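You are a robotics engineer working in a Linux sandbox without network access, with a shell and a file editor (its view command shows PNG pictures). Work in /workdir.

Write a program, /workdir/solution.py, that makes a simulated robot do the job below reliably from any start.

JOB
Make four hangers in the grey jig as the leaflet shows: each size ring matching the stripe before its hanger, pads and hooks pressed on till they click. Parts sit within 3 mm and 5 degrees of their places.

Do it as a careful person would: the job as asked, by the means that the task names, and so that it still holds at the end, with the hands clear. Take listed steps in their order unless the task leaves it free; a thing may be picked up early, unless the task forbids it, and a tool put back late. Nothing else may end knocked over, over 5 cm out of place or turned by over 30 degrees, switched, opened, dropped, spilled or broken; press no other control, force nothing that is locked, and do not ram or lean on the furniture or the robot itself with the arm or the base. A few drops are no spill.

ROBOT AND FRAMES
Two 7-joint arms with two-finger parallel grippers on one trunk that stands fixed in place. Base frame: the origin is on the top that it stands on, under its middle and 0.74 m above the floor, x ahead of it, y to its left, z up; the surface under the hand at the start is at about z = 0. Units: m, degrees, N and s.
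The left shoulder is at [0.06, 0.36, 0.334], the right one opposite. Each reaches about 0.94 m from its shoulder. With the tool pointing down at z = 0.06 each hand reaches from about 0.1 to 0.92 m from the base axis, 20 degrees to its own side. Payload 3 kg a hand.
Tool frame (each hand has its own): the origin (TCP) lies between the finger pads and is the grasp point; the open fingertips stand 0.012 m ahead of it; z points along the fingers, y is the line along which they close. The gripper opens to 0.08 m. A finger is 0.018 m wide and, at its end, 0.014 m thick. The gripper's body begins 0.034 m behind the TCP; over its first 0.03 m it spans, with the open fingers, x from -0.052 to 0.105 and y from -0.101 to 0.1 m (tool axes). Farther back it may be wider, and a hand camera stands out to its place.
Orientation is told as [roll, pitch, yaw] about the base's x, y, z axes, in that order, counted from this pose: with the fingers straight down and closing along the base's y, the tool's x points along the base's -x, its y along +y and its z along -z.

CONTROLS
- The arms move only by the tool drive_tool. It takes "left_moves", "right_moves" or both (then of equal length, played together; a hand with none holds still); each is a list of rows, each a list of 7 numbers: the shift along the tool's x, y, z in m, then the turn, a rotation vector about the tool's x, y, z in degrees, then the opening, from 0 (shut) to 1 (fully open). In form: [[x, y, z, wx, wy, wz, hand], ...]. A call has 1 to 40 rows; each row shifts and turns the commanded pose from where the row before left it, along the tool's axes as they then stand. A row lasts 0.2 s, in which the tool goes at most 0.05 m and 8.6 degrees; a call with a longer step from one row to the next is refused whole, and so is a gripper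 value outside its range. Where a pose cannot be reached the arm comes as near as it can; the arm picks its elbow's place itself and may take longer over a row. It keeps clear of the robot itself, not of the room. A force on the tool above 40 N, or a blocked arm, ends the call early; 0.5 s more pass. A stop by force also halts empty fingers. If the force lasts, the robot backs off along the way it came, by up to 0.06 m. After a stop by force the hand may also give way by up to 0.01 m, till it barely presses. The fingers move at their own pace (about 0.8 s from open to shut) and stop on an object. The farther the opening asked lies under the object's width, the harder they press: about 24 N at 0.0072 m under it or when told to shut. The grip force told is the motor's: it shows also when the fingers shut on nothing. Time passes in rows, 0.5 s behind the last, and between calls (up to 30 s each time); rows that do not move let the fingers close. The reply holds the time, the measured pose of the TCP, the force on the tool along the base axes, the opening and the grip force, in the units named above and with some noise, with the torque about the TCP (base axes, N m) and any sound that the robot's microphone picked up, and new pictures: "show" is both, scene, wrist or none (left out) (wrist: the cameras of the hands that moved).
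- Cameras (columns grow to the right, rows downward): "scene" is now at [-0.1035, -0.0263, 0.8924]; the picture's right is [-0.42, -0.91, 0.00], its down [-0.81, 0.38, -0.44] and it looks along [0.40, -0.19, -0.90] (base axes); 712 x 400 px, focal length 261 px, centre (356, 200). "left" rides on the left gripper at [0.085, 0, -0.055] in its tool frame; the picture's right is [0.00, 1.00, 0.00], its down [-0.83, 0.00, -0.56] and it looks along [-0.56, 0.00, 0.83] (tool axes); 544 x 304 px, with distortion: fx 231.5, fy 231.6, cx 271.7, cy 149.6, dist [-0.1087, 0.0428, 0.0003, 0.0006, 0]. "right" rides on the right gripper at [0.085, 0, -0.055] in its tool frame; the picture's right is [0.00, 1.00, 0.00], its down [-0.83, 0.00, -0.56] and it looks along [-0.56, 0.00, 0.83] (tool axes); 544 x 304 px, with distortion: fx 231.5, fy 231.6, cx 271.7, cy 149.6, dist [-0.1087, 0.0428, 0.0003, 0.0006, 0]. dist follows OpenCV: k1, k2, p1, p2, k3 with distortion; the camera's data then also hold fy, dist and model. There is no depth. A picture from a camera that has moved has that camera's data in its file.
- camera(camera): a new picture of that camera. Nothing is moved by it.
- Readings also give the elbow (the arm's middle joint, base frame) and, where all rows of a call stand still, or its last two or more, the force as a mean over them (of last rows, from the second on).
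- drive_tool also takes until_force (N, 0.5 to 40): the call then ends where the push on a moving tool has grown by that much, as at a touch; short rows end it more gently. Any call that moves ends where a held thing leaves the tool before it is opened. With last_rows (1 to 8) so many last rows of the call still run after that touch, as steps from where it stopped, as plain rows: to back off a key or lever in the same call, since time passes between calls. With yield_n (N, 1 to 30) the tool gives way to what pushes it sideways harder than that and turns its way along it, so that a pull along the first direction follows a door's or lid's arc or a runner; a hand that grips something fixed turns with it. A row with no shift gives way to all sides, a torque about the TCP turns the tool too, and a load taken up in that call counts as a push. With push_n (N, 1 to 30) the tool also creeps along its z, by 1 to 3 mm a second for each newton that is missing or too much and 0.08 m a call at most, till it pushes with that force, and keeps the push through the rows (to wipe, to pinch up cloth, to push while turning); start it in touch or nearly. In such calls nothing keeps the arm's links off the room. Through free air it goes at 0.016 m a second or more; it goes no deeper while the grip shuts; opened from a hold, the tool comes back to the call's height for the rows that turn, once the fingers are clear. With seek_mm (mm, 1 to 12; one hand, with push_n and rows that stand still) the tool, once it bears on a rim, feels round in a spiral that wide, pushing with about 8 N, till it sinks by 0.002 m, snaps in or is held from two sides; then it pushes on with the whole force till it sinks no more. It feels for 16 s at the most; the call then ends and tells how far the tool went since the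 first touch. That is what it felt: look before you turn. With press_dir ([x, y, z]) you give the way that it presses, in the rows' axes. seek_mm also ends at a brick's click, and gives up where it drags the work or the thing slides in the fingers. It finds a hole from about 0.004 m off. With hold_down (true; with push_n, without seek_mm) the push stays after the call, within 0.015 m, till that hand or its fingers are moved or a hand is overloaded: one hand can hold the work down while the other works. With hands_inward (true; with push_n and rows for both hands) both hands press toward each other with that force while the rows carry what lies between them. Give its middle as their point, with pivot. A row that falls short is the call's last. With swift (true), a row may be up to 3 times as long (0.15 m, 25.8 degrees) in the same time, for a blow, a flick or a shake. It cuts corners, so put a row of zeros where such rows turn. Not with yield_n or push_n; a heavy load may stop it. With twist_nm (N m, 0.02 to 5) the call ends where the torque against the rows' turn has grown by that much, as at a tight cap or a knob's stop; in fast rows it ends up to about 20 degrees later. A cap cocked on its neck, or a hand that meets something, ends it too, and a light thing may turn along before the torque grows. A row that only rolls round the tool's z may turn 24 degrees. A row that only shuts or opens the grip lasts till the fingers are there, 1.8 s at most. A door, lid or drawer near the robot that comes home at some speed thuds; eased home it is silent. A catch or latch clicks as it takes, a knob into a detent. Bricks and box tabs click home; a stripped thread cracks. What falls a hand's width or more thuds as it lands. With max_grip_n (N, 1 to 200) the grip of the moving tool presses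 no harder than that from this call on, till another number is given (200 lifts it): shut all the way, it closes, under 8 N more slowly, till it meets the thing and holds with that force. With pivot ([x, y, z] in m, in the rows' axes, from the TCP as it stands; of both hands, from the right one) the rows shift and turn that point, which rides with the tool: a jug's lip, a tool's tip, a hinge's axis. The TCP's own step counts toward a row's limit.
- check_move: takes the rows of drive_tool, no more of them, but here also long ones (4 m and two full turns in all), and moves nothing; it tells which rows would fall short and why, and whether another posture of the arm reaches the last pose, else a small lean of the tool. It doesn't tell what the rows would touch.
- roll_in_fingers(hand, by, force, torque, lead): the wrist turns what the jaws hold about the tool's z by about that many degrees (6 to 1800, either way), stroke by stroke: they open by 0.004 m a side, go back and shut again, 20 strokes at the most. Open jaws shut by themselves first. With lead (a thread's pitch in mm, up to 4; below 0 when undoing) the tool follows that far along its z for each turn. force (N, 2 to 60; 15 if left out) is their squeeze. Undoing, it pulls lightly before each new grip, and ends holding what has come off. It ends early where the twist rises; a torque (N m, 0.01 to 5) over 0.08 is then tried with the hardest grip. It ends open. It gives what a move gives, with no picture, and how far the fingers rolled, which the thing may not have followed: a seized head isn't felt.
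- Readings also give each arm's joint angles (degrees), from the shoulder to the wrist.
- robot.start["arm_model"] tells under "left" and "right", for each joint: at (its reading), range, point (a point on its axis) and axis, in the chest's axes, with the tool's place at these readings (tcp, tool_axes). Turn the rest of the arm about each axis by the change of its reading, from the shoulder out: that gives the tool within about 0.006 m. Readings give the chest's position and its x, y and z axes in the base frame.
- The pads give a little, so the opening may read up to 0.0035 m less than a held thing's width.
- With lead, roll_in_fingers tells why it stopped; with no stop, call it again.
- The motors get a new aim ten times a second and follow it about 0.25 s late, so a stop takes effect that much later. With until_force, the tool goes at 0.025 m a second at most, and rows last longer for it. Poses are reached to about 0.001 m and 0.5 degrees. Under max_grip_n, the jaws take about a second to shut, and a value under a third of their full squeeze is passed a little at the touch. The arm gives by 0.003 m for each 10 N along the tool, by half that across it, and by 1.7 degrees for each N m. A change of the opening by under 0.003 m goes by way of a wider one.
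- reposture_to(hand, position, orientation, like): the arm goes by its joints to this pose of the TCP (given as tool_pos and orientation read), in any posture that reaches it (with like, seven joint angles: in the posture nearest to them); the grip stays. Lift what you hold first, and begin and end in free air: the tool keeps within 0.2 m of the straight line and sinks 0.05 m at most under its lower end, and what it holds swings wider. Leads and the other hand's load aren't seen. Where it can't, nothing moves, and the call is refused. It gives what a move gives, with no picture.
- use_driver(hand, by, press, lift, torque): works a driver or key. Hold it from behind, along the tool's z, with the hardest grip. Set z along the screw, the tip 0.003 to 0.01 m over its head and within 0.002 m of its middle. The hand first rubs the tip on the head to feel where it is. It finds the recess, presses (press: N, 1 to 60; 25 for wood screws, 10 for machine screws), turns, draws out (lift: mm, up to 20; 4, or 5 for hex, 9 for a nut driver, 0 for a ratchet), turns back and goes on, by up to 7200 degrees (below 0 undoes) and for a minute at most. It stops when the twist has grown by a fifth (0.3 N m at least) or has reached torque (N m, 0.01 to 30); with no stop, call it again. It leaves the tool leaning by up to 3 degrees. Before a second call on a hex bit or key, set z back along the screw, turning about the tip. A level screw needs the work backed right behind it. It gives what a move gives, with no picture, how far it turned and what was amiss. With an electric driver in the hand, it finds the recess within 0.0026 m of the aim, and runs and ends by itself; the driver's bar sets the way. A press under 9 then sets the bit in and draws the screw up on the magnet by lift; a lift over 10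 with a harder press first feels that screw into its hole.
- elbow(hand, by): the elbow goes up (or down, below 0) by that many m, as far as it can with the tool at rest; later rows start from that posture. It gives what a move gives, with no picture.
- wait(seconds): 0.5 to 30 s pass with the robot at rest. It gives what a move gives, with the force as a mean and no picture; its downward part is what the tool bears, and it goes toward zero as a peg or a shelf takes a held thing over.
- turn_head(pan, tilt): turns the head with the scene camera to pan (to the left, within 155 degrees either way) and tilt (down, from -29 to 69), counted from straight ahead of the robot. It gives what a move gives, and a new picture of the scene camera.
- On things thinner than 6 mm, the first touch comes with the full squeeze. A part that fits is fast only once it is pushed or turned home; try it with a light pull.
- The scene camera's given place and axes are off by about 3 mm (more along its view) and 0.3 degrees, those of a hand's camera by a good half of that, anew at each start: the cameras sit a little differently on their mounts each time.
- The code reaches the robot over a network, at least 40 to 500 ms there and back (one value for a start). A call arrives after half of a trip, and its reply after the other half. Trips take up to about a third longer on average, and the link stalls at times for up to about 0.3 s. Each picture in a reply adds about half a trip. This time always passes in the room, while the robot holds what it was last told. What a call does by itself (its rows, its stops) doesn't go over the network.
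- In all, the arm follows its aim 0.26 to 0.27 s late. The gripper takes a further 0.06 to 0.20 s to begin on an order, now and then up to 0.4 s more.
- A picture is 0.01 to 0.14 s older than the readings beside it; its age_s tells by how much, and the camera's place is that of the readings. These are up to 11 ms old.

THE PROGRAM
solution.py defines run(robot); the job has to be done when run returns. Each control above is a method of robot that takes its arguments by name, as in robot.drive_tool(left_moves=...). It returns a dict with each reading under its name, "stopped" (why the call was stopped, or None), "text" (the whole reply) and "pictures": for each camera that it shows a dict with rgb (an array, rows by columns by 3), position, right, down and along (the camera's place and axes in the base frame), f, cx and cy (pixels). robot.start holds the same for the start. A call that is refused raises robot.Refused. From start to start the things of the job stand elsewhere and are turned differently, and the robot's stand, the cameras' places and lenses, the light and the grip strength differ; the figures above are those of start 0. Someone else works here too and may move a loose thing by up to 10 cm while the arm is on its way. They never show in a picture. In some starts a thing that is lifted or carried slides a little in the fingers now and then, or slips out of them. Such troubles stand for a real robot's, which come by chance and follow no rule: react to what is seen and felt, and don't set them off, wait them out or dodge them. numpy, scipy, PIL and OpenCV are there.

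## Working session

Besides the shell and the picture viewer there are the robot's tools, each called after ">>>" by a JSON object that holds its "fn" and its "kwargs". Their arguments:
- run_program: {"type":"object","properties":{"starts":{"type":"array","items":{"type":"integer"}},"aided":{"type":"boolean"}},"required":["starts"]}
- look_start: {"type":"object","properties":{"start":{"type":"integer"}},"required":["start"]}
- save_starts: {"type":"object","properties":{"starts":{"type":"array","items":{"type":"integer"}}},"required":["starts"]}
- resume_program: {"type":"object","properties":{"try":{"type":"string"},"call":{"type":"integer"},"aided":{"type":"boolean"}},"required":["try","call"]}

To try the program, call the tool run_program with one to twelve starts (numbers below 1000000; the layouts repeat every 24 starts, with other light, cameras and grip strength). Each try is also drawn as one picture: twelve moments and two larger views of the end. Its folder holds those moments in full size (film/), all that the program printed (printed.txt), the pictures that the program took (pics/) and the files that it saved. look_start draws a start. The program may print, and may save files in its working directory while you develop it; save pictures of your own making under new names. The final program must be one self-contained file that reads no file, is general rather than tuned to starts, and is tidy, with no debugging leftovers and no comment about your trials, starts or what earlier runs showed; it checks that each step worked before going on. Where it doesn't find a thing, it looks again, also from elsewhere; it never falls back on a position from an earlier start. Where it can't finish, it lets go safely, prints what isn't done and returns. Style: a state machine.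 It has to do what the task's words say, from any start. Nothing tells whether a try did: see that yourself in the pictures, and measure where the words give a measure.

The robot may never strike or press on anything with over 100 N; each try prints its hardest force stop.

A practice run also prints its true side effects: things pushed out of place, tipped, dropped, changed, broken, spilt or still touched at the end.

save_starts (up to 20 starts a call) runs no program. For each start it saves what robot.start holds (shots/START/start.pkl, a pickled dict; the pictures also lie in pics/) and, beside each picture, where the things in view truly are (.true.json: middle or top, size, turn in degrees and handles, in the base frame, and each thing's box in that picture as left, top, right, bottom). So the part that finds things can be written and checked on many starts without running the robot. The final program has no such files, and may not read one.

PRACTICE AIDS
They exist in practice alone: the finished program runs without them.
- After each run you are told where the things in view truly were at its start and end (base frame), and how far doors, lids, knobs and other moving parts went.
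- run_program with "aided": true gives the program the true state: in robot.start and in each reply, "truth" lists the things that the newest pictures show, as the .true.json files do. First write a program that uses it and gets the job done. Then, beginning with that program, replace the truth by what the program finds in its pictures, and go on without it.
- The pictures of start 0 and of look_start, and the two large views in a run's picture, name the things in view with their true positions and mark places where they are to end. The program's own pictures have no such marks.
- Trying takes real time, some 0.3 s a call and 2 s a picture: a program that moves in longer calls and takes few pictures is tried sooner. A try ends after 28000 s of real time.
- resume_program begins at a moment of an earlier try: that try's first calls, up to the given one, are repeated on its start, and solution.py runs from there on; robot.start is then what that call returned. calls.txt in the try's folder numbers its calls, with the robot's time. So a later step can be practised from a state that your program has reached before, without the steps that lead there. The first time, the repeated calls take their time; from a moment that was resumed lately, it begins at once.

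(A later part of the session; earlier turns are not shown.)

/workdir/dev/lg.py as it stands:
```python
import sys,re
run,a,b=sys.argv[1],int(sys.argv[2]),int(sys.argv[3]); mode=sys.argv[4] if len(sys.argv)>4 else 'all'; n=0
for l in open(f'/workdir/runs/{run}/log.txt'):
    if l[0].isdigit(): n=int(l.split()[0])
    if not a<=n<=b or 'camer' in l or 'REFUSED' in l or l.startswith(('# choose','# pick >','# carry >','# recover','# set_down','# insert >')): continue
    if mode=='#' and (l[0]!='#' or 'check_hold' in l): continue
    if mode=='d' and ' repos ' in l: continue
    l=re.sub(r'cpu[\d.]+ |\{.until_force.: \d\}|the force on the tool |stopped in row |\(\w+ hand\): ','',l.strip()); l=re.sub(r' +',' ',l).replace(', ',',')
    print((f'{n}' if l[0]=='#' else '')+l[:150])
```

```bash
cd /workdir && cat src/n_plan.py
```

```text
# ------------------------------------------------------------------------------------------------ grasp planning

PITCHES = (0, -12, 12, -24, 24, -31, -33, -35, 35, 44, 52, 57, 60)
STEEPEST = 56
CARRY_HEIGHT, LEAD_IN = 0.085, 0.035
EASY_APPROACH, DEAREST = 1.7, 40
TIP_ROOM = 0.0022

# So near to an arm's column a hand can hardly get at a part, and so far from it with ease.
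CORNERED, ROOMY = 0.137, 0.18
RUN_UP = 0.005

# The turns (degrees) that a part may have in its seat, each with its cost.
TURNS_IN_SEAT = {"body": {0: 0, 180: 3}, "pad": {0: 0, 180: 0}, "ring": dict.fromkeys(range(0, 360, 30), 0), "hook": {0: 0}}


@dataclass(eq=False)
class Seat:
    """The place of one part, in the jig or on a body there."""
    label: str
    name: tuple
    frame: np.ndarray
    part: Thing = None


@dataclass(eq=False)
class Stroke:
    """A push on a small part with the side of a body's end: the body's frames at its end, at its start and above that."""
    cost: float
    part: Thing
    frames: list


@dataclass
class Grasp:
    """The frames of tool and part, the point gripped and the part's width there. A rough grasp may turn the part."""
    cost: float
    tool: np.ndarray
    frame: np.ndarray
    point: np.ndarray
    width: float
    rough: bool

    @property
    def hold(self):
        return inverse(self.tool) @ self.frame

    @property
    def slant(self):
        return angle_between(-self.tool[:3, 2], self.frame[:3, 2])


@dataclass
class Approach:
    """Tool frames from a contact out to free air, the opening of the empty hand, and the posture at the outer end."""
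    cost: float
    frames: list
    opening: float
    posture: np.ndarray
    seat: Seat = None
    stroke: Stroke = None


def grips(part):
    """Where a part can be gripped, in its own frame: cost, point, closing line, width, and whether only roughly."""
    level_lines = [turn(Z, heading(part.frame[:, 0]) + angle)[:, 0] @ part.frame[:3, :3] for angle in range(0, 180, 10)]
    diameters = list(unit(np.cross(Z, level_lines))) if abs(part.tilt - 90) > 30 else []
    if abs(part.tilt - 90) < 85:
        diameters += [turn(Z, angle) @ unit(np.cross(Z, part.frame[2, :3])) for angle in (0, -10, 10)]
    found = {"body": [(0, 55, Y, 12), (3, 76, X, 8)],
             "pad": [(0, 11, Y, 20.6), (1, 11, X, 40), (2, 9, Z, 18)],
             "ring": [(0, 6, line, 22) for line in diameters] + [(2, 6, Z, 12)],
             "hook": [(0, 61, Y, 5.4), (1, 67, Y, 5.4)] + [(2, 12, line, 15.6) for line in diameters]}[part.kind]
    for cost, height, line, width in found:
        yield cost, height * MM * Z, line, width * MM, False
    if part.kind == "body":
        for side in (-1, 1):
            yield 4, np.array([side * 0.05, 0, 0.0336]), Y, 0.012, False
            yield 5, np.array([side * 0.05, 0, 0.0336]), turn(Y, side * 26.4) @ Z, 0.0283, False
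    else:
        for point, reach in [(part.shape.middle + 0.003 * part.frame[2, :3], 0.05)] + (
                [((0.063 if part.tilt < 60 else 0.05) * Z, 0.026)] * (part.kind == "hook")):
            between = part.shape.points[norm(part.shape.points - point) < reach]
            for line in level_lines:
                width = 2 * abs((between - point) @ line).max()
                yield 3 + width / 0.01, point, line, width, True


def grasps(part):
    """Ways to take a part, the best first. The fingertips stay above its foot, both as it lies and when set upright."""
    found = []
    corners = to_world(part.frame, part.shape.corners)
    sides_up = [part.frame] + [part.frame @ pose(2 * part.shape.middle, turn(X, 180))] * (part.kind == "ring")
    for (cost, point, line, width, rough), side in itertools.product(grips(part), (1, -1)):
        point, line = to_world(part.frame, point), side * part.frame[:3, :3] @ line
        if abs(line[2]) > 0.7:
            continue
        ahead = unit(np.cross(line, -Z))
        straight = np.column_stack([ahead, line, np.cross(ahead, line)])
        inward = -part.frame[:3, 2] @ straight
        for pitch in PITCHES + (np.degrees(np.arctan(inward[0] / (inward[2] + 1e-9))),) * (2 < part.tilt < 178):
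            axes = straight @ turn(Y, pitch)
            frame = min(sides_up, key=lambda option: option[:3, 2] @ axes[:, 2])
            lean, slant = angle_between(-axes[:, 2], Z), angle_between(-axes[:, 2], frame[:3, 2])
            place = point.copy()
            for up in [Z] + [frame[:3, 2]] * (slant < STEEPEST and not rough):
                tips = place @ up + (FINGERTIP @ axes.T @ up).min()
                place += up * max(0, (corners @ up).min() + TIP_ROOM - tips)
            if lean < STEEPEST + 5 * rough:
                wobbly = width < 0.006 and slant < 10
                price = cost + wobbly + (lean / 40) ** 2 + (min(slant, STEEPEST) / 35) ** 2 + max(slant - STEEPEST, 0) / 100
                found.append(Grasp(price, pose(place, axes), frame, point, width, rough))
    return sorted(found, key=lambda grasp: grasp.cost)


def eased(grasp, part, things):
    """The grasp, shifted as little as gives the hand room, with the part's width still between the pads; or None."""
    ahead = unit(grasp.tool[:3, 0] * (1, 1, 0))
    shifts = np.array([aside * ahead + lift * Z for aside in range(-20, 21, 2) for lift in (0, 2, 4.5, 7, 8.5)]) * MM
    across, _, deep = to_local(grasp.tool, grasp.point - shifts).T
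    costs = norm(shifts) / 0.005 + 400 * (np.maximum(deep - 0.009, 0) + np.maximum(abs(across) - 0.006, 0))
    usable = (abs(across) < 0.0085) & (deep < 0.0115)
    if grasp.rough:
        across, sideways, deep = to_local(grasp.tool, to_world(part.frame, part.shape.points) - shifts[:, None]).T
        between = sideways * ((abs(across) < 0.0075) & (abs(deep - 0.002) < 0.0085))
        usable = np.minimum(between.max(0), -between.min(0)) > grasp.width * (0.4 if part.kind == "ring" else 0.42)
    points = to_world(grasp.tool, hand_at(grasp.tool, grasp.width + 0.005).shape.corners)
    for thing in things:
        if usable.any():
            usable[usable] = thing.distance(points + shifts[usable, None]).min(1) > thing.margin
    while usable.any():
        index = np.where(usable, costs, np.inf).argmin()
        hand = hand_at(shifted(grasp.tool, shifts[index]), grasp.width + 0.005)
        lack = next((lack for lack in (thing.margin - hand.gap(thing) for thing in things) if lack > 0), None)
        if lack is None:
            return replace(grasp, cost=grasp.cost + costs[index], tool=hand.frame)
        usable &= norm(shifts - shifts[index]) > 2 * lack
    return None


def passes(mover, frames, things, touching=False):
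    """Whether a thing that rides on the tool keeps clear of others. One that starts in touch must only come no nearer."""
    stops, gone = [], 0
    for a, b in zip(frames, frames[1:]):
        length = norm((b - a)[:3, 3]) + 0.1 * norm(spin_of(inverse(a) @ b))
        stops += [(gone + share * length, replace(mover, frame=blend(a, b, share) @ inverse(frames[0]) @ mover.frame))
                  for share in np.linspace(0, 1, int(length / 0.012) + 2)]
        gone += length
    for thing in things:
        least, safe_till = None, -1
        for gone, moved in stops:
            if gone > safe_till:
                gap = moved.gap(thing)
                if least is None:
                    least = min(gap - 1.5 * MM, thing.margin) if touching else thing.margin
                if gap < least:
                    return False
                safe_till = gone + 0.7 * (gap - least)
    return True


def hover_above(arm, world, part, there, hold, frame, way, height):
    """The lowest tool frame above another from which the hand can travel, with the part or leaving it there."""
    balls = arm.ball_table(part, hold)[HAND_BALLS]
    lowest = max(height - replace(part, frame=frame @ hold).bottom, 0.005)
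    for rise in (0, 0.015, 0.035, 0.06, 0.09, 0.12):
        hover = shifted(frame, (lowest + rise) * way / way[2])
        centres = to_world(hover, balls[:, 1:4])
        beside_part = (there.distance(centres) - balls[:, 4])[:len(BALLS[HAND_BALLS])]
        if min(world.gaps(np.column_stack([centres, balls[:, 4]]), part), beside_part.min()) > TRAVEL_GAP + 0.004:
            return hover
    return None


def ways_out(tool):
    """Ways to leave a contact: a tool frame just off it, a direction from there, and the height to take the part to.

    A leaning tool may be set more upright on the way and stay low, which eases a wrist that is bent far back.
    """
    up, back = unit(Z - tool[:3, 1] * tool[2, 1]), -tool[:3, 2]
    yield shifted(tool, LEAD_IN * up), Z, CARRY_HEIGHT
    if angle_between(up, back) > 5:
        for then in (Z, back + Z, back):
            yield shifted(tool, LEAD_IN * back), then, CARRY_HEIGHT
        for height in (CARRY_HEIGHT, 0):
            yield pose(tool[:3, 3] + LEAD_IN * back, turn(unit(np.cross(back, up)), 12) @ tool[:3, :3]), back, height


def approach(arm, world, part, grasp, tool, near, seat=None):
    """A way between free air and a tool frame, both for the empty hand and for the hand with the part; or None."""
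    there = replace(part, frame=tool @ grasp.hold, margin=MM)
    things = world.near(tool[:3, 3], 0.2, part)
    bounds = things + world.keep_outs + [there]
    if not (len(arm.kinematics.postures(tool)) and passes(hand_at(tool, grasp.width + 0.005), [tool, tool], bounds)):
        return None
    for first, *onward in [(shifted(tool, LEAD_IN * seat.frame[:3, 2]), Z, CARRY_HEIGHT)] if seat else ways_out(tool):
        frames = [tool, first, hover_above(arm, world, part, there, grasp.hold, first, *onward)]
        if frames[2] is None or not passes(there, frames, [t for t in things if not (seat and t.gap(there) < MM)], True):
            continue
        effort, posture = arm.within(world).way_out(frames, near, part, grasp.hold)
        for cost, play in ((0, 0.008), (0.7, 0.0045), (1, 0.019), (2, 0.0025)) if posture is not None else ():
            opening = grasp.width + 2 * play
            if opening < FULL_OPENING and passes(hand_at(tool, opening), frames, bounds):
                return Approach(cost + effort / 3, frames, opening, posture, seat)
    return None


def stroke_approach(arm, world, body, grasp, stroke, near):
    """A way from the end of a stroke back to its start and out to free air; or None."""
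    frames = [frame @ inverse(grasp.hold) for frame in stroke.frames]
    things = world.near(stroke.part.middle, 0.45, body, stroke.part)
    hand = hand_at(frames[0], grasp.width)
    if not (passes(hand, frames, world.keep_outs) and len(arm.kinematics.postures(frames[0]))):
        return None
    outward = unit(world.off_columns(stroke.part.middle))
    frames.append(hover_above(arm, world, body, stroke.part, grasp.hold, frames[-1], Z + outward, CARRY_HEIGHT))
    if not (frames[-1] is not None and passes(hand, frames, things + world.keep_outs)
            and passes(replace(body, frame=stroke.frames[-1]), frames[-2:], things)):
        return None
    effort, posture = arm.within(world).way_out(frames, near, body, grasp.hold)
    return None if posture is None else Approach(effort / 3, frames, grasp.width, posture, stroke=stroke)


def slides_out(world, part):
    """For each direction in which a part can slide away from an arm's column: a cost, the direction and a length."""
    things = world.near(part.middle, 0.2, part, world.table)
    least = min([0.005] + [part.gap(thing) for thing in things]) - MM
    for way in (turn(Z, yaw)[:, 0] for yaw in range(0, 360, 10)):
        stops = []
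        for length in np.arange(0.005, 0.15, 0.005):
            moved = replace(part, frame=shifted(part.frame, length * way))
            room, away = min(map(moved.gap, things)), norm(world.off_columns(moved.middle))
            if room < least or away < norm(world.off_columns(part.middle)) - 2 * MM or world.overhang(moved.middle) > -0.06:
                break
            if away > CORNERED + 0.004:
                stops.append((max(ROOMY - away, 0) / 0.01 + max(0.02 - room, 0) / 0.008 + length / 0.04, length))
        if stops:
            yield min(stops)[0], way, min(stops)[1]


def strokes(world, body, part):
    """The strokes that slide a part out and for which a body has room. Its tip should reach well past the part's middle."""
    things = world.column_feet + world.near(part.middle, 0.3, body, part)
    for (cost, way, length), end, tilt in itertools.product(slides_out(world, part), (1, -1), (2, 9, 16)):
        ahead = end * np.cross(way, Z)
        axes = np.column_stack([ahead, end * way, Z]) @ turn(Y, tilt)
        corners = body.shape.corners @ axes.T
        behind = (to_world(part.frame, part.shape.corners) @ way).min() - (corners @ way).max() - RUN_UP
        for past in (0.022, 0.014, 0.008):
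            start = pose(behind * way + (part.middle @ ahead + past - (corners @ ahead).max()) * ahead
                         + (0.004 - corners[:, 2].min()) * Z, axes)
            frames = [shifted(start, (length + RUN_UP) * way), start, shifted(start, (part.top[2] + 0.012) * Z)]
            if passes(replace(body, frame=frames[0]), frames, things):
                for yaw in (0, 180):
                    yield Stroke(cost + tilt / 12 + 0.025 / past, part, [frame @ pose(axes=turn(Z, yaw)) for frame in frames])
                break


def stroke_goals(body, grasp, pushes):
    """Tool frames, with their cost and stroke, for a body that is held flat between the fingers, far from its pushing end."""
    tools = [(stroke.cost, stroke.frames[1] @ inverse(grasp.hold), stroke) for stroke in pushes]
    return [(cost, tool, stroke) for cost, tool, stroke in tools
            if abs(grasp.tool[:3, 1] @ body.frame[:3, 1]) > 0.99 and norm(tool[:3, 3] - stroke.part.middle) > 0.145]


def seat_goals(part, grasp, seats):
    """Tool frames, with their cost and seat, that put a held part into one of the seats."""
    possible = not grasp.rough and grasp.slant < (100 if part.kind == "body" else STEEPEST)
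    return [(cost + 0.1 * rank, seat.frame @ pose(axes=turn(Z, yaw)) @ inverse(grasp.hold), seat)
            for rank, seat in enumerate(seats) for yaw, cost in TURNS_IN_SEAT[part.kind].items() if possible]


def spot_goals(part, grasp, spots):
    """Tool frames, with their cost, that set a held part down on one of the spots, as near to upright as may be."""
    found = []
    steady = not grasp.rough or part.tilt < 10
    for stance in [grasp.hold[:3, :3].T] * (grasp.slant < STEEPEST) + [tool_axes(0, pitch) for pitch in (0, -33, -36, 25, 50)]:
        held = replace(part, frame=pose(axes=stance) @ grasp.hold)
        height = -min(held.bottom, hand_at(pose(axes=stance), grasp.width + 0.016, False).bottom - 1.2 * MM)
        fall = height + held.bottom
        if part.kind in ("pad", "ring"):
            cost = held.tilt / 20 + 3 * (held.tilt > 30)
        elif steady and held.tilt < 10 and fall < MM:
            cost = held.tilt / 4
        else:
            cost = 9 + (1 - abs(held.frame[2, 1])) * (200 if part.kind == "body" else 20)
        tools = about_z(np.radians(range(0, 360, 45))) @ pose(height * Z - held.middle * (X + Y), stance)
        found += [(cost + fall / 0.004 + 1.5 * rank / len(spots), tool, None)
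                  for rank, spot in enumerate(spots) for tool in pose(spot) @ tools]
    return found


def plan_picking(arm, world, part, grasp):
    """The eased grasp and its approach, or None."""
    grasp = eased(grasp, part, world.near(grasp.point, 0.2, part) + world.keep_outs)
    picking = grasp and approach(arm, world, part, grasp, grasp.tool, arm.joints)
    return picking and (grasp, picking)


def can_take_again(arm, world, part):
    """Whether a part that is set down so can then be taken in a way that suits its seat."""
    part = settled(part, world)
    suited = [grasp for grasp in grasps(part) if grasp.slant < 46 and not grasp.rough][:2]
    return any(plan_picking(hand, world, part, grasp) for grasp in suited for hand in (arm, arm.other))


def plan_placing(arm, world, part, grasp, goals, near, limit=DEAREST):
    """The cheapest approach that brings a held part to one of the goals; or None."""
    here = arm.kinematics.tool(near)
    options = [(cost + norm(spin_of(inverse(here) @ tool)) / 5, tool, target) for cost, tool, target in goals]
    best = None
    roomy = ((cost, tool, target) for cost, tool, target in sorted(options, key=lambda option: option[0])
             if target or world.without(part).has_room_for(replace(part, frame=tool @ grasp.hold)))
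    for cost, tool, target in itertools.islice(roomy, 32):
        if cost + EASY_APPROACH > limit:
            break
        placing = (stroke_approach(arm, world, part, grasp, target, near) if isinstance(target, Stroke)
                   else approach(arm, world, part, grasp, tool, near, target))
        if placing and cost + placing.cost < limit:
            if not target and not can_take_again(arm, world.without(part), replace(part, frame=tool @ grasp.hold)):
                cost += 8
            if cost + placing.cost < limit:
                best = replace(placing, cost=cost + placing.cost)
                limit = best.cost
    return best


def plan_transfer(arms, world, part, goals_for):
    """The arm, the grasp and the two approaches that bring a part to one of its goals most easily; or None."""
    best, limit, patience = None, DEAREST, 12
    options = [(grasp.cost + min((goal[0] for goal in goals_for(grasp)), default=np.inf), grasp) for grasp in grasps(part)]
    for least, planned in sorted(options, key=lambda option: option[0]):
        for rank, arm in enumerate(arms):
            taken = patience > 0 and least + rank + 2 * EASY_APPROACH < limit and plan_picking(arm, world, part, planned)
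            if taken:
                grasp, picking = taken
                spent = grasp.cost + rank + picking.cost
                placing = plan_placing(arm, world, part, grasp, goals_for(grasp), picking.posture, limit - spent)
                patience -= 1 if best else 0.3
                if placing:
                    best, limit = (arm, grasp, picking, placing), spent + placing.cost
    return best


def in_the_way(arms, world, part, goals_for):
    """The loose parts that hinder a transfer: a list for its start and one for its end."""
    loose = [other for other in world.parts if not other.fitted and other is not part]
    plan = plan_transfer(arms, world.without(*loose), part, goals_for)
    if not plan:
        return [], []
    _, grasp, *ways = plan

    def hindering(way, margin):
        return [other for other in loose
                if not (passes(hand_at(way.frames[0], way.opening), way.frames, [replace(other, margin=margin)])
                        and passes(replace(part, frame=way.frames[0] @ grasp.hold), way.frames, [other], True))]
    return [hindering(way, 0.002) or hindering(way, 0.02) for way in ways]
```

```bash
cd /workdir && cat src/m_arm.py src/f_world.py
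```

```text
# -------------------------------------------------------------------------------------------------------- arms

FULL_OPENING = 0.08
TRAVEL_GAP = 0.012
HINDMOST = -0.15
PARKED = np.array([-35.0, -62, 0, 150, 0, 96, 0])


class Trouble(Exception):
    """A step that did not go as planned."""


def sweep(start, goal):
    """The postures of a move by the joints, at small steps."""
    return np.linspace(start, goal, int(abs(goal - start).max() / 2.5) + 2)


class Arm:
    """One arm with its gripper and camera: it plans its own postures and paths and carries them out."""

    def __init__(self, robot, side, kinematics, world):
        self.robot, self.side, self.kinematics, self.world = robot, side, kinematics, world
        self.lens = Lens()
        self.other = None
        self.held = self.hold = self.held_width = None
        self.opening = FULL_OPENING
        self.way_back, self.barred, self.clicks = [], [], 0
        self.read(robot.start)

    def read(self, reply):
        axes = Rotation.from_euler("xyz", reply[f"{self.side}_orientation"], degrees=True).as_matrix() @ DOWN
        self.tool = pose(reply[f"{self.side}_tool_pos"], axes)
        self.joints = np.array(reply[f"{self.side}_joint angles"], float)
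        self.width, self.force = reply[f"{self.side}_width"], reply[f"{self.side}_wrist_force"]
        self.clicks += "snap" in reply.get("heard", "")
        return reply

    def look(self):
        """Takes a picture. The camera's pose tells the tool's more exactly than the readings do."""
        view = View(self.robot.camera(camera=self.side)["pictures"][self.side], self.lens)
        self.tool = view.told @ inverse(CAMERA_MOUNT)
        view.blockers.append(hand_at(self.tool, self.width, with_palm=False))
        return view

    # Planning.

    def within(self, world):
        """A stand-in for this arm, to plan with in a changed world."""
        arm = copy.copy(self)
        arm.world = world
        return arm

    def ball_table(self, part, hold):
        if part is None:
            return BALLS
        balls = PART_BALLS[part.kind]
        return np.vstack([BALLS, np.column_stack([np.full(len(balls), 7), to_world(hold, balls[:, :3]), balls[:, 3]])])

    def gaps(self, postures, which, part=None, hold=None, beside=None):
        """The room that each posture leaves, with a part in the hand and the other arm in a given posture."""
        balls = self.kinematics.balls(postures, self.ball_table(part, hold))
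        other = self.other.kinematics.balls(PARKED if beside is None else beside)
        return np.minimum.reduce([self.world.gaps(balls[:, which], part), ball_gap(balls, other) - 2 * SELF_ROOM,
                                  ball_gap(balls[:, UPPER_BALLS], balls[:, OUTER_BALLS]) - 1.5 * SELF_ROOM,
                                  ball_gap(balls[:, FOREARM_BALLS], balls[:, HAND_BALLS]) + TRAVEL_GAP,
                                  balls[:, HAND_BALLS, 0].min(1) - HINDMOST])

    def strain(self, postures):
        """A cost that grows near the joints' limits, with a low elbow, a twisted arm and a wrist bent backward."""
        limits = (12 / np.maximum(self.kinematics.slack(postures), 0.1)).sum(-1)
        bent_back = np.maximum(-postures[..., 5], 0) / 8
        return limits + bent_back + ((postures[..., [1, 2, 4]] / (70, 55, 80)) ** (2, 4, 2)).sum(-1)

    def is_barred(self, posture):
        return any(abs(posture - barred).max() < 12 for barred in self.barred)

    def way_out(self, frames, near, part=None, hold=None):
        """The cost of straight moves through the tool frames, and the posture at the last, which lies in free air."""
        postures = self.kinematics.postures(frames[0])
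        costs = self.strain(postures) + abs(postures - near).max(1) / 120
        order = np.argsort(costs)[:60:2]
        if not len(order):
            return np.inf, None
        for index in order[self.gaps(postures[order], LINK_BALLS, part, hold) > TRAVEL_GAP][:9:3]:
            path = self.kinematics.follow(postures[index], frames[1:])
            if (path is not None and self.kinematics.is_plain(path).all() and not self.is_barred(path[-1])
                    and self.gaps(path, LINK_BALLS, part, hold).min() > TRAVEL_GAP
                    and self.gaps(path[-1], MOVING_BALLS, part, hold)[0] > TRAVEL_GAP + 0.002):
                haste = abs(np.diff(path, axis=0)).max(initial=0) / 6
                return costs[index] + self.strain(path).max() - self.strain(path[0]) + haste, path[-1]
        return np.inf, None

    def is_clear(self, path, over_table=False):
        """Whether a path leaves room to travel. It may begin with less, and may have to keep the hand above the table."""
        places = self.kinematics.frames(path)[:, 7, :3, 3]
        if over_table:
            overhang = self.world.overhang(places)
            if overhang.max() > max(overhang[0], overhang[-1], -0.04) + 0.005:
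                return False
        gaps = self.gaps(path, MOVING_BALLS, self.held, self.hold, self.other.joints)
        return (gaps >= np.minimum(TRAVEL_GAP, gaps[0] - 0.002 + 0.1 * norm(places - places[0]))).all()

    def is_roomy(self, posture):
        return (self.kinematics.is_plain(posture)
                and self.gaps(posture, MOVING_BALLS, self.held, self.hold, self.other.joints)[0] > TRAVEL_GAP + 0.002)

    def waypoints(self, goal):
        """Postures above both ends of a journey, above its middle, and drawn in toward the shoulder."""
        ends = [self.joints, goal]
        tools = [self.kinematics.tool(end) for end in ends]
        halfway = self.kinematics.tool(np.mean(ends, 0))
        middle = pose((tools[0][:3, 3] + tools[1][:3, 3]) / 2, halfway[:3, :3])
        starts = list(zip(ends, tools)) + [(np.mean(ends, 0), middle), (np.mean(ends, 0), halfway)]
        paths = [self.kinematics.follow(joints, [shifted(tool, by)]) for joints, tool in starts
                 for by in (0.05 * Z, 0.12 * Z, 0.05 * (Z - X), 0.12 * (Z - X), -0.1 * X, -0.2 * X)]
        found = [path[-1] for path in paths if path is not None]
        found += [np.r_[end[0] + end[2], PARKED[1:6], last] for end in ends for last in (end[6], 0)] + [PARKED]
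        return [joints for joints in found if self.strain(joints) < 10 and self.is_roomy(joints)]

    def detour(self, goal):
        """Postures along a winding way, found by growing random trails from both ends of a journey till two meet."""
        random = np.random.default_rng(0)
        trails, others = [[self.joints]], [[goal]]
        for _ in range(1200):
            trails, others = others, trails
            trail = trails[random.integers(len(trails))]
            nearest = min(others, key=lambda other: norm(other[-1] - trail[-1]))
            step = trail[-1] + random.random() ** 2 * (nearest[-1] - trail[-1]) + random.normal(0, random.uniform(4, 20), 7)
            if self.is_roomy(step) and self.is_clear(sweep(trail[-1], step)):
                trails.append(trail + [step])
                if self.is_clear(sweep(nearest[-1], step)):
                    return trails[-1][1:] + nearest[1:]
        return []

    def route(self, goal, over_table=False, winding=False):
        """The shortest list of postures that leads to a goal through free air, or None."""
        if self.is_clear(sweep(self.joints, goal), over_table):
            return [goal]
        nodes = np.array([self.joints, goal] + self.waypoints(goal) + (self.detour(goal) if winding else []))
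        effort = 50 + abs(nodes[:, None] - nodes).max(2) + 0.2 * abs(nodes[:, None] - nodes).sum(2)
        queue, reached = [(0, 0, [0])], set()
        while queue:
            _, spent, trail = heapq.heappop(queue)
            last = trail[-1]
            if last in reached or len(trail) > 1 and not self.is_clear(sweep(*nodes[trail[-2:]]), over_table):
                continue
            if last == 1:
                return list(nodes[trail[1:]])
            reached.add(last)
            for node in set(range(len(nodes))) - reached:
                total = spent + effort[last, node]
                heapq.heappush(queue, (total + effort[node, 1] * (node != 1), total, trail + [node]))
        return None

    # Moving.

    def bar(self, posture, why):
        """Keeps later plans away from a posture that turned out to be of no use."""
        self.barred.append(posture)
        return Trouble(f"the {self.side} arm {why}")

    def travel(self, goal):
        """Goes to a posture through free air. A held part stays above the table where that is possible.

        A leg that the robot does not take is halved. As a leg may end in another posture than was asked for,
        each is checked from where the arm really is. The journey ends early if a held part slips.
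        """
        legs = [goal] * (abs(goal - self.joints).max() > 0.3).item()
        for count in range(40):
            if not legs or self.grip_has_changed:
                return
            if count == 0 or not self.is_clear(sweep(self.joints, legs[0])):
                legs = (self.held and self.route(goal, over_table=True)) or self.route(goal) or self.route(goal, winding=True)
            if not legs:
                break
            short = abs(legs[0] - self.joints).max() < 25
            if (short or self.is_direct(legs[0])) and self.swing(legs[0]) or short and self.slide(legs[0]):
                legs.pop(0)
            elif short:
                break
            else:
                legs.insert(0, (self.joints + legs[0]) / 2)
        raise self.bar(goal, "has no free path")

    def is_direct(self, goal):
        """Whether a move by the joints keeps the tool near the straight line, and does not tip a held part about."""
        tools = self.kinematics.frames(np.linspace(self.joints, goal, 20))[:, 7]
        places, ups = tools[:, :3, 3], tools[:, 2, :3]
        return (norm(places - np.linspace(places[0], places[-1], 20)).max() < 0.17
                and places[:, 2].min() > places[[0, -1], 2].min() - 0.04
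                and not (self.held and norm(ups - np.linspace(ups[0], ups[-1], 20)).max() > 0.15))

    def swing(self, goal):
        """A move by the joints. Returns whether the robot took it."""
        tool = self.kinematics.tool(goal)
        angles = Rotation.from_matrix(tool[:3, :3] @ DOWN).as_euler("xyz", degrees=True)
        try:
            reply = self.read(self.robot.reposture_to(hand=self.side, position=tool[:3, 3].tolist(),
                                                      orientation=angles.tolist(), like=goal.tolist()))
        except self.robot.Refused:
            return False
        if reply["stopped"]:
            raise Trouble(reply["stopped"])
        return True

    def slide(self, goal):
        """A straight move in place of a short one by the joints. Returns whether it could be made."""
        frames = [self.kinematics.tool(goal)]
        path = self.kinematics.follow(self.joints, frames)
        possible = path is not None and self.is_clear(path) and self.can_glide(frames)
        if possible:
            self.glide(frames)
        return possible

    def park(self):
        if abs(self.joints - PARKED).max() > 5:
            self.travel(PARKED)

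    def rows(self, frames, steps):
        rows, here = [], self.tool
        for frame, step in zip(frames, np.broadcast_to(steps, len(frames))):
            shift, rotation = frame[:3, 3] - here[:3, 3], spin_of(inverse(here) @ frame)
            count = min(int(max(norm(shift) / step, np.degrees(norm(rotation)) / 8)) + 1, 40 // len(frames))
            for k in range(count):
                axes = here[:3, :3] @ spin(rotation * k / count)
                rows.append([*(shift @ axes / count), *(np.degrees(rotation) / count), self.opening / FULL_OPENING])
            here = frame
        return np.array(rows).tolist()

    def drive(self, rows, **options):
        try:
            return self.read(self.robot.drive_tool(**{f"{self.side}_moves": rows}, **options))
        except self.robot.Refused as refusal:
            raise Trouble(f"a move of the {self.side} hand was refused: {refusal}") from refusal

    def can_glide(self, frames):
        return "every row is in reach" in self.robot.check_move(**{f"{self.side}_moves": self.rows(frames, 0.03)})

    def glide(self, frames, step=0.03):
        """Straight moves through free air."""
        reply = self.drive(self.rows(frames, step))
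        if reply["stopped"] or norm(self.tool[:3, 3] - frames[-1][:3, 3]) > 0.015:
            raise Trouble(reply["stopped"] or f"the {self.side} hand fell short")

    def withdraw(self):
        """Goes back out to free air the way that the hand came in."""
        frames, self.way_back = [frame for frame in self.way_back if frame[2, 3] > self.tool[2, 3] + MM], []
        if frames:
            self.glide(frames, 0.02)

    def feel(self, frames, force, steps=0.005):
        """Slow straight moves that end at a touch. Returns whether the hand got all the way."""
        self.drive(self.rows(frames, steps), until_force=force)
        return norm(self.tool[:3, 3] - frames[-1][:3, 3]) < 0.003

    def ease_to(self, frame):
        """A slow straight move, slower still at its end. A thing that it touches is given more room from then on."""
        for force in (4, 3):
            gap = frame[:3, 3] - self.tool[:3, 3]
            if self.feel([shifted(frame, -unit(gap) * min(norm(gap), 0.004)), frame], force, (force * 0.0012, 0.0015)):
                return
        if norm(self.tool[:3, 3] - frame[:3, 3]) > 0.005:
            min(self.world.things(self.held), key=hand_at(self.tool, self.width).gap).margin += MM
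            raise Trouble(f"the {self.side} hand met something")

    def stay(self, count=1, **options):
        return self.drive([[0, 0, 0, 0, 0, 0, self.opening / FULL_OPENING]] * count, **options)

    def set_fingers(self, opening, force=200):
        self.opening = min(opening, FULL_OPENING)
        self.stay(max_grip_n=force)

    def load(self):
        """The weight on the hand; a high one is measured again over some time."""
        if self.force[2] < -1.5:
            self.read(self.robot.wait(seconds=1))
        return -self.force[2]

    def take(self, part, hold):
        self.held, self.hold, self.held_width = part, hold, self.width

    def let_go(self, opening):
        self.set_fingers(opening)
        self.held = None

    def put_down(self):
        """Lowers the held part where it is till it touches, and lets it go."""
        part, self.way_back = self.held, self.way_back or [self.tool]
        self.feel([shifted(self.tool, -replace(part, frame=self.tool @ self.hold).bottom * Z)], 2, 0.003)
        part.frame = self.tool @ self.hold
        self.let_go(self.width + 0.01)
        self.withdraw()

    @property
    def grip_has_changed(self):
        return self.held is not None and abs(self.width - self.held_width) > 0.0025

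    def aim(self, target, distance, unlike=(), yaws=range(0, 360, 30), pitches=(0, 17, 34, 55), hidden_by=()):
        """The cost and posture of the best view of a target from another side than the given views."""
        best = (np.inf, None)
        options = []
        marks = target + 0.008 * np.vstack([X, -X, Y, -Y, Z])
        for yaw, pitch in itertools.product(yaws, pitches):
            tool = pose(target, tool_axes(yaw, pitch)) @ pose(-to_world(CAMERA_MOUNT, distance * Z))
            eye = (tool @ CAMERA_MOUNT)[:3, 3]
            apart = min([angle_between(eye - target, view.eye - target) for view in unlike], default=90)
            hidden = np.any([thing.hides(eye, marks) for thing in hidden_by], axis=0).mean()
            cost = max(0, 45 - apart) / 5 + 20 * hidden + max(0, 30 - angle_between(eye - target, Z)) / 20
            options.append((cost, norm(spin_of(inverse(self.tool) @ tool)), tool))
        for cost, turning, tool in sorted(options, key=lambda option: option[0] + option[1] / 3):
            if cost + turning / 3 + 2 > best[0]:
                break
            effort, posture = self.way_out([tool], self.joints)
            best = min(best, (cost + effort, posture), key=lambda option: option[0])
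        return best

    def view(self, target, distances, **wishes):
        """Takes a picture of a target from a good place, if there is one: a list of one view or none."""
        for _ in range(3):
            best = (np.inf, None)
            for distance in distances:
                if best[0] > 8:
                    best = min(best, self.aim(target, distance, **wishes), key=lambda option: option[0])
            if best[1] is None:
                break
            with suppress(Trouble):
                self.travel(best[1])
                return [self.look()]
        return []


# ------------------------------------------------------------------------------------------ the model of the room

KIT = {("body", ""): 4, ("pad", ""): 8, ("hook", ""): 4, **{("ring", colour): 1 for colour in HUES}}


class World:
    """All that the robot has to keep clear of."""

    def __init__(self, shoulders):
        self.mounts = [Thing("post", POST, pose(), 0.003)]
        self.mounts += [Thing("column", COLUMN, pose((x, y, 0))) for x, y, _ in shoulders]
        self.keep_outs = [Thing("keep-out", KEEP_OUT, pose((x, y, 0)), 0) for x, y, _ in shoulders]
        self.table = Thing("table", TABLE, pose(), 0.001)
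        self.jig = None
        self.room, self.boards, self.parts = [], [], []

    def set_jig(self, frame):
        self.jig = Thing("jig", JIG, frame, 0.001)
        self.room = [Thing("leaflet", LEAFLET, frame, 0.008), Thing("boxes", BOXES, frame, 0.0015),
                     Thing("clothes", CLOTHES, frame, 0.003)]
        self.room += [Thing("wall", shape, frame, 0.01) for shape in (WALLS, SHELF, RAIL)]

    @property
    def supports(self):
        return [self.table] + self.boards + ([self.jig] if self.jig else [])

    @property
    def column_feet(self):
        return [Thing("foot", COLUMN_FOOT, column.frame, 0.0025) for column in self.keep_outs]

    def missing(self, name):
        """How many such parts of the kit have not been found."""
        return KIT[name] - sum(part.name == name for part in self.parts)

    def without(self, *parts):
        world = copy.copy(self)
        world.parts = [part for part in self.parts if part not in parts]
        return world

    def things(self, *left_out):
        return [thing for thing in self.mounts + self.supports + self.room + self.parts if thing not in left_out]

    def near(self, point, reach, *left_out):
        distances = {thing: thing.distance(point) for thing in self.things(*left_out)}
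        return sorted((thing for thing in distances if distances[thing] < reach), key=distances.get)

    def screens(self, point, *left_out):
        """The things that may hide a place from a camera."""
        return [thing for thing in self.near(point, 0.16, *left_out)
                if thing.kind not in ("table", "wall", "clothes", "leaflet")]

    def gaps(self, balls, *left_out):
        """For each row of balls, the least gap to a thing."""
        flat = balls.reshape(-1, 4)
        gaps = np.full(len(flat), 0.05)
        for thing in self.things(*left_out):
            local = to_local(thing.frame, flat[:, :3])
            radii = flat[:, 3] + SELF_ROOM * (thing.kind == "column")
            close = (abs(local - thing.shape.middle) - thing.shape.half).max(1) - radii < gaps
            if close.any():
                gaps[close] = np.minimum(gaps[close], thing.shape.distance(local[close]) - radii[close])
        return gaps.reshape(balls.shape[:-1]).min(-1)

    def overhang(self, points, far_side=True):
        """How far points lie outside the free part of the table top; negative within it."""
        flat = to_local(self.jig.frame, points)[..., :2]
        return np.maximum(TABLE_SPAN[0] - flat, flat - TABLE_SPAN[1] - (not far_side, 0)).max(-1)

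    def off_columns(self, point):
        """The level shift to a point from the axis of the nearer arm's column."""
        return min(((point - column.frame[:3, 3]) * (X + Y) for column in self.keep_outs), key=norm)

    def floor(self, points):
        """The heights of the supports under points."""
        above, below = 100 * Z, points * (1, 1, 0)
        return 100 * (1 - np.min([thing.shape.entry(to_local(thing.frame, above), to_local(thing.frame, below))[0]
                                  for thing in self.supports], axis=0))

    def has_room_for(self, part):
        """Whether a part that is set down so is wholly on one level of the table and apart from other things."""
        points = to_world(part.frame, part.shape.points[::5])
        return (self.overhang(points).max() < -0.02 and np.ptp(self.floor(points)) < MM
                and all(part.gap(thing) > 0.008 for thing in self.near(part.middle, 0.16, *self.supports)))

    def free_spots(self, part):
        """Level places with the most room round them, not far from a part."""
        xs, ys = (np.arange(low + 0.07, high - 0.07, 0.02) for low, high in TABLE_SPAN.T)
        spots = to_world(self.jig.frame, [(x, y, 0) for x in xs for y in ys])
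        spots[:, 2] = self.floor(spots)
        level = spots[:, 2] < 0.01
        for offset in lathe([(14, 0), (28, 0), (min(part.shape.radius / MM + 12, 50), 0)], 10):
            level &= abs(self.floor(spots + offset) - spots[:, 2]) < MM
        spots = spots[level]
        rooms = [thing.distance(spots + 0.015 * Z) / (0.13 if thing.top[2] > 0.035 else 0.06)
                 for thing in self.things(part, *self.supports)]
        rooms += [mount.distance(spots + 0.1 * Z) / 0.25 for mount in self.mounts if mount.kind == "column"]
        costs = norm(spots - part.middle) - np.minimum(np.min(rooms, axis=0), 1)
        chosen = []
        count, apart = (30, 0.05) if part.kind == "body" else (3, 0.15)
        for spot in spots[np.argsort(costs)]:
            if len(chosen) < count and all(norm(spot - other) > apart for other in chosen):
                chosen.append(spot)
        return chosen
```

```bash
cd /workdir/dev && export OMP_NUM_THREADS=1 OPENBLAS_NUM_THREADS=1; python lg.py 033_start65 0 130 '#' | cut -c1-170; echo ....; python lg.py 033_start65 440 480 d; cat top.py q15.py
```

```text
0# find_station > survey cpu1.5
40# survey > choose missing []
45# inspect > plan body[0.346 0.446 0.051] yaw-90 tilt0 c0.61 TRUE d[ 0.2 -0.7 -0. ] yaw-90 tilt0
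45# plan > pick body[0.346 0.446 0.051] yaw-90 tilt0 c0.61 left w12 open21 roughFalse lean[24,24] -> body of hanger 1 [0.419 0.141 0.012]
54# lift > carry body[0.346 0.446 0.051] yaw-90 tilt0 c0.61
65# release > choose body[0.419 0.141 0.055] yaw-90 tilt0 c0.61 TRUE d[-0.4 0.4 -0. ] yaw-90 tilt0
71# inspect > plan body[0.302 0.446 0.051] yaw-90 tilt0 c0.53 TRUE d[ 0.1 -1.2 -0. ] yaw-90 tilt0
71# plan > pick body[0.302 0.446 0.051] yaw-90 tilt0 c0.53 left w12 open28 roughFalse lean[33,33] -> body of hanger 2 [0.363 0.14 0.012]
80# lift > carry body[0.302 0.446 0.051] yaw-90 tilt0 c0.53
91# release > choose body[0.363 0.14 0.055] yaw-90 tilt0 c0.53 TRUE d[-0.4 0.5 -0. ] yaw-90 tilt0
95# inspect > plan body[0.434 0.446 0.051] yaw-90 tilt0 c0.62 TRUE d[ 0.1 -1. -0. ] yaw-90 tilt0
95# plan > pick body[0.434 0.446 0.051] yaw-90 tilt0 c0.62 left w12 open21 roughFalse lean[0,0] -> body of hanger 3 [0.307 0.14 0.012]
104# lift > carry body[0.434 0.446 0.051] yaw-90 tilt0 c0.62
114# release > choose body[0.307 0.14 0.055] yaw-90 tilt0 c0.62 TRUE d[-0.4 -0.4 -0. ] yaw-90 tilt0
118# inspect > plan body[0.39 0.446 0.051] yaw-90 tilt0 c0.59 TRUE d[ 0.3 -1.2 0. ] yaw-90 tilt0
118# plan > pick body[0.39 0.446 0.051] yaw-90 tilt0 c0.59 left w12 open28 roughFalse lean[12,12] -> body of hanger 4 [0.251 0.14 0.012]
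127# lift > carry body[0.39 0.446 0.051] yaw-90 tilt0 c0.59
....
440 drive l 754.4 [0.364,0.1401,0.1251] [-0.1,-12.0,160.1] [-0.2,-0.3,0.2] 0.0197
440# check_hold > None greenring[0.364 0.14 0.117] yaw-90 tilt0 c0.55 TRUE d[-113.8 -0.2 -36.5] yaw-95 tilt0
442 drive l 755.3 [0.3636,0.1399,0.1207] [-0.1,-11.9,160.1] [-0.5,-0.3,-0.5] 0.0197
443 drive l 759.6 [0.3629,0.1408,0.0884] [0.1,-12.4,160.1] [0.1,0.2,0.6] 0.0197 18 changed by as much as was asked; the commanded pose now l
444 drive l {'max_grip_n': 200} 760.6 [0.3629,0.1408,0.0883] [0.1,-12.4,160.1] [-0.3,0.4,0.4] 0.0377
445 drive l 761.7 [0.3631,0.1412,0.1458] [-0.1,-11.8,160.1] [-0.2,-0.9,1.0] 0.0377
446# release > choose greenring[0.363 0.14 0.08 ] yaw-90 tilt0 c0.55 TRUE d[ 0.6 0.5 -0. ] yaw90 tilt0
450# inspect > plan bluering[0.107 0.451 0.006] yaw62 tilt0 c0.64 TRUE d[ 0.4 -0.6 -0. ] yaw-78 tilt0
450# plan > pick bluering[0.107 0.451 0.006] yaw62 tilt0 c0.64 left w22 open38 roughTrue lean[60,50] -> STAGE [0.199 0.651 0.002]
452 drive l {'max_grip_n': 200} 776.8 [0.1186,0.489,0.1076] [0.2,60.2,72.6] [-0.2,0.0,0.6] 0.0377
453 check l
454 drive l 780.8 [0.1188,0.4891,0.0411] [-0.2,60.0,72.2] [0.3,-0.6,0.0] 0.0377
456 drive l 783.8 [0.11,0.4606,0.0224] [-0.2,59.8,72.2] [1.2,-0.2,1.3] 0.0377 10 changed by as much as was asked; the commanded pose now l
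457 drive l {'max_grip_n': 6} 786.7 [0.11,0.4607,0.0223] [-0.1,59.8,72.3] [0.0,-0.5,0.1] 0.0001
458 drive l {'max_grip_n': 200} 787.9 [0.11,0.4607,0.0223] [-0.1,59.8,72.3] [0.8,-0.2,0.5] 0.0381
458# TROUBLE pick the fingers did not close on the ring as planned bluering[0.107 0.451 0.006] yaw62 tilt0 c0.64 TRUE d[ 0.4 -0.6 -0. ] yaw-78 tilt0
459 drive l 789.7 [0.1189,0.4902,0.1081] [0.4,60.1,72.7] [0.8,0.2,0.2] 0.0381
467# inspect > plan bluering[0.098 0.429 0.006] yaw-89 tilt180 c0.30 TRUE d[ 0.1 0.5 -0. ] yaw-63 tilt0
467# TROUBLE plan there is no way to take the ring bluering[0.098 0.429 0.006] yaw-89 tilt180 c0.30 TRUE d[ 0.1 0.5 -0. ] yaw-63 tilt0
475# TROUBLE inspect no ring is to be seen where it was bluering[0.098 0.429 0.006] yaw-89 tilt180 c0.30 TRUE d[ 0.1 0.5 -0. ] yaw-63 tilt0
from off import *
def top(w,c,size=.4,px=330,extra=(),text=''):
    im=np.full((px,px,3),255,np.uint8); f=lambda P:((c[:2]-P[...,:2])[...,::-1]*px/size+px/2).astype(np.int32)
    for t in w.boards+[w.jig]+w.room[:2]+w.mounts+w.column_feet+w.parts+list(extra):
        for pc in t.shape.pieces: cv2.polylines(im,[cv2.convexHull(f(to_world(t.frame,pc)))],True,{'pad':(255,0,0),'ring':(0,160,0),'hook':(0,0,0)}.get(t.kind,(0,0,255) if t in extra else (170,170,170)))
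    cv2.putText(im,text,(2,11),0,.4,(0,0,255)); return im
if __name__=='__main__':
    ims=[]
    for run in '029_start28 022_start10 022_start22'.split():
        j=job_of([s for s in states(run) if s[1]=='choose'][0][2]); ims.append(top(j.world,np.array([.18,-.36,0]),.5,text=run))
    sheet(ims,3)
from off import *
from dataclasses import replace
R='027_start0 028_start2 029_start28 027_start5 029_start30 029_start31 022_start10 029_start35 022_start12 029_start37 029_start38 022_start16 028_start19 029_start44 028_start21 022_start22 029_start47'.split()
R=R[int(sys.argv[1])::2] if sys.argv[1] in '01' else sys.argv[1:]
for run in R:
    print(run,end=': '); j=job_of([s for s in states(run) if s[1]=='choose'][0][2]); w=j.world; j.searches=0; j.seats=leaflet_seats(w.jig.frame,list(HUES)); j.setbacks=[]; j.tried_grasps=[]; T=time.process_time()
    for k in range(9):
        if j.due_seats[0].name[0]!='body': break
        j.choose()
        try:
            while j.plan().__name__!='pick': print('(first',j.part.kind,end=') ')
        except Trouble: print('NOPLAN'); break
        a=j.arm; a.held,a.hold=j.part,j.grasp.hold; a.width=a.held_width=.012
        while j.placing.stroke:
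            way=j.placing; p=way.stroke.part; r0=norm(w.off_columns(p.middle)); s=(way.frames[0]-way.frames[1])[:3,3]; p.frame=shifted(p.frame,s-.005*unit(s))
            b=replace(j.part,frame=way.stroke.frames[1]); rb=min(norm(w.off_columns(q)) for q in to_world(b.frame,b.shape.points[::5]))
            print(f'[{k}{a.side[0]} {p.kind}{r0*1e3:.0f}>{norm(w.off_columns(p.middle))*1e3:.0f} L{norm(s)*1e3:.0f} t{b.tilt:.0f} s{j.grasp.slant:.0f} rb{rb*1e3:.0f}]',end=' ',flush=True)
            a.joints=way.posture; a.tool=way.frames[-1]; j.replan()
        j.part.frame=j.goal; a.held=None; a.joints=PARKED.copy()
        if j.placing.seat: j.placing.seat.part=j.part; j.part.fitted=True
        else: print('STAGE',j.part.kind,end=' ')
    print('LEFT',[(p.kind,round(1e3*norm(w.off_columns(p.middle)))) for p in w.parts if norm(w.off_columns(p.middle))<CORNERED],round(time.process_time()-T))
```

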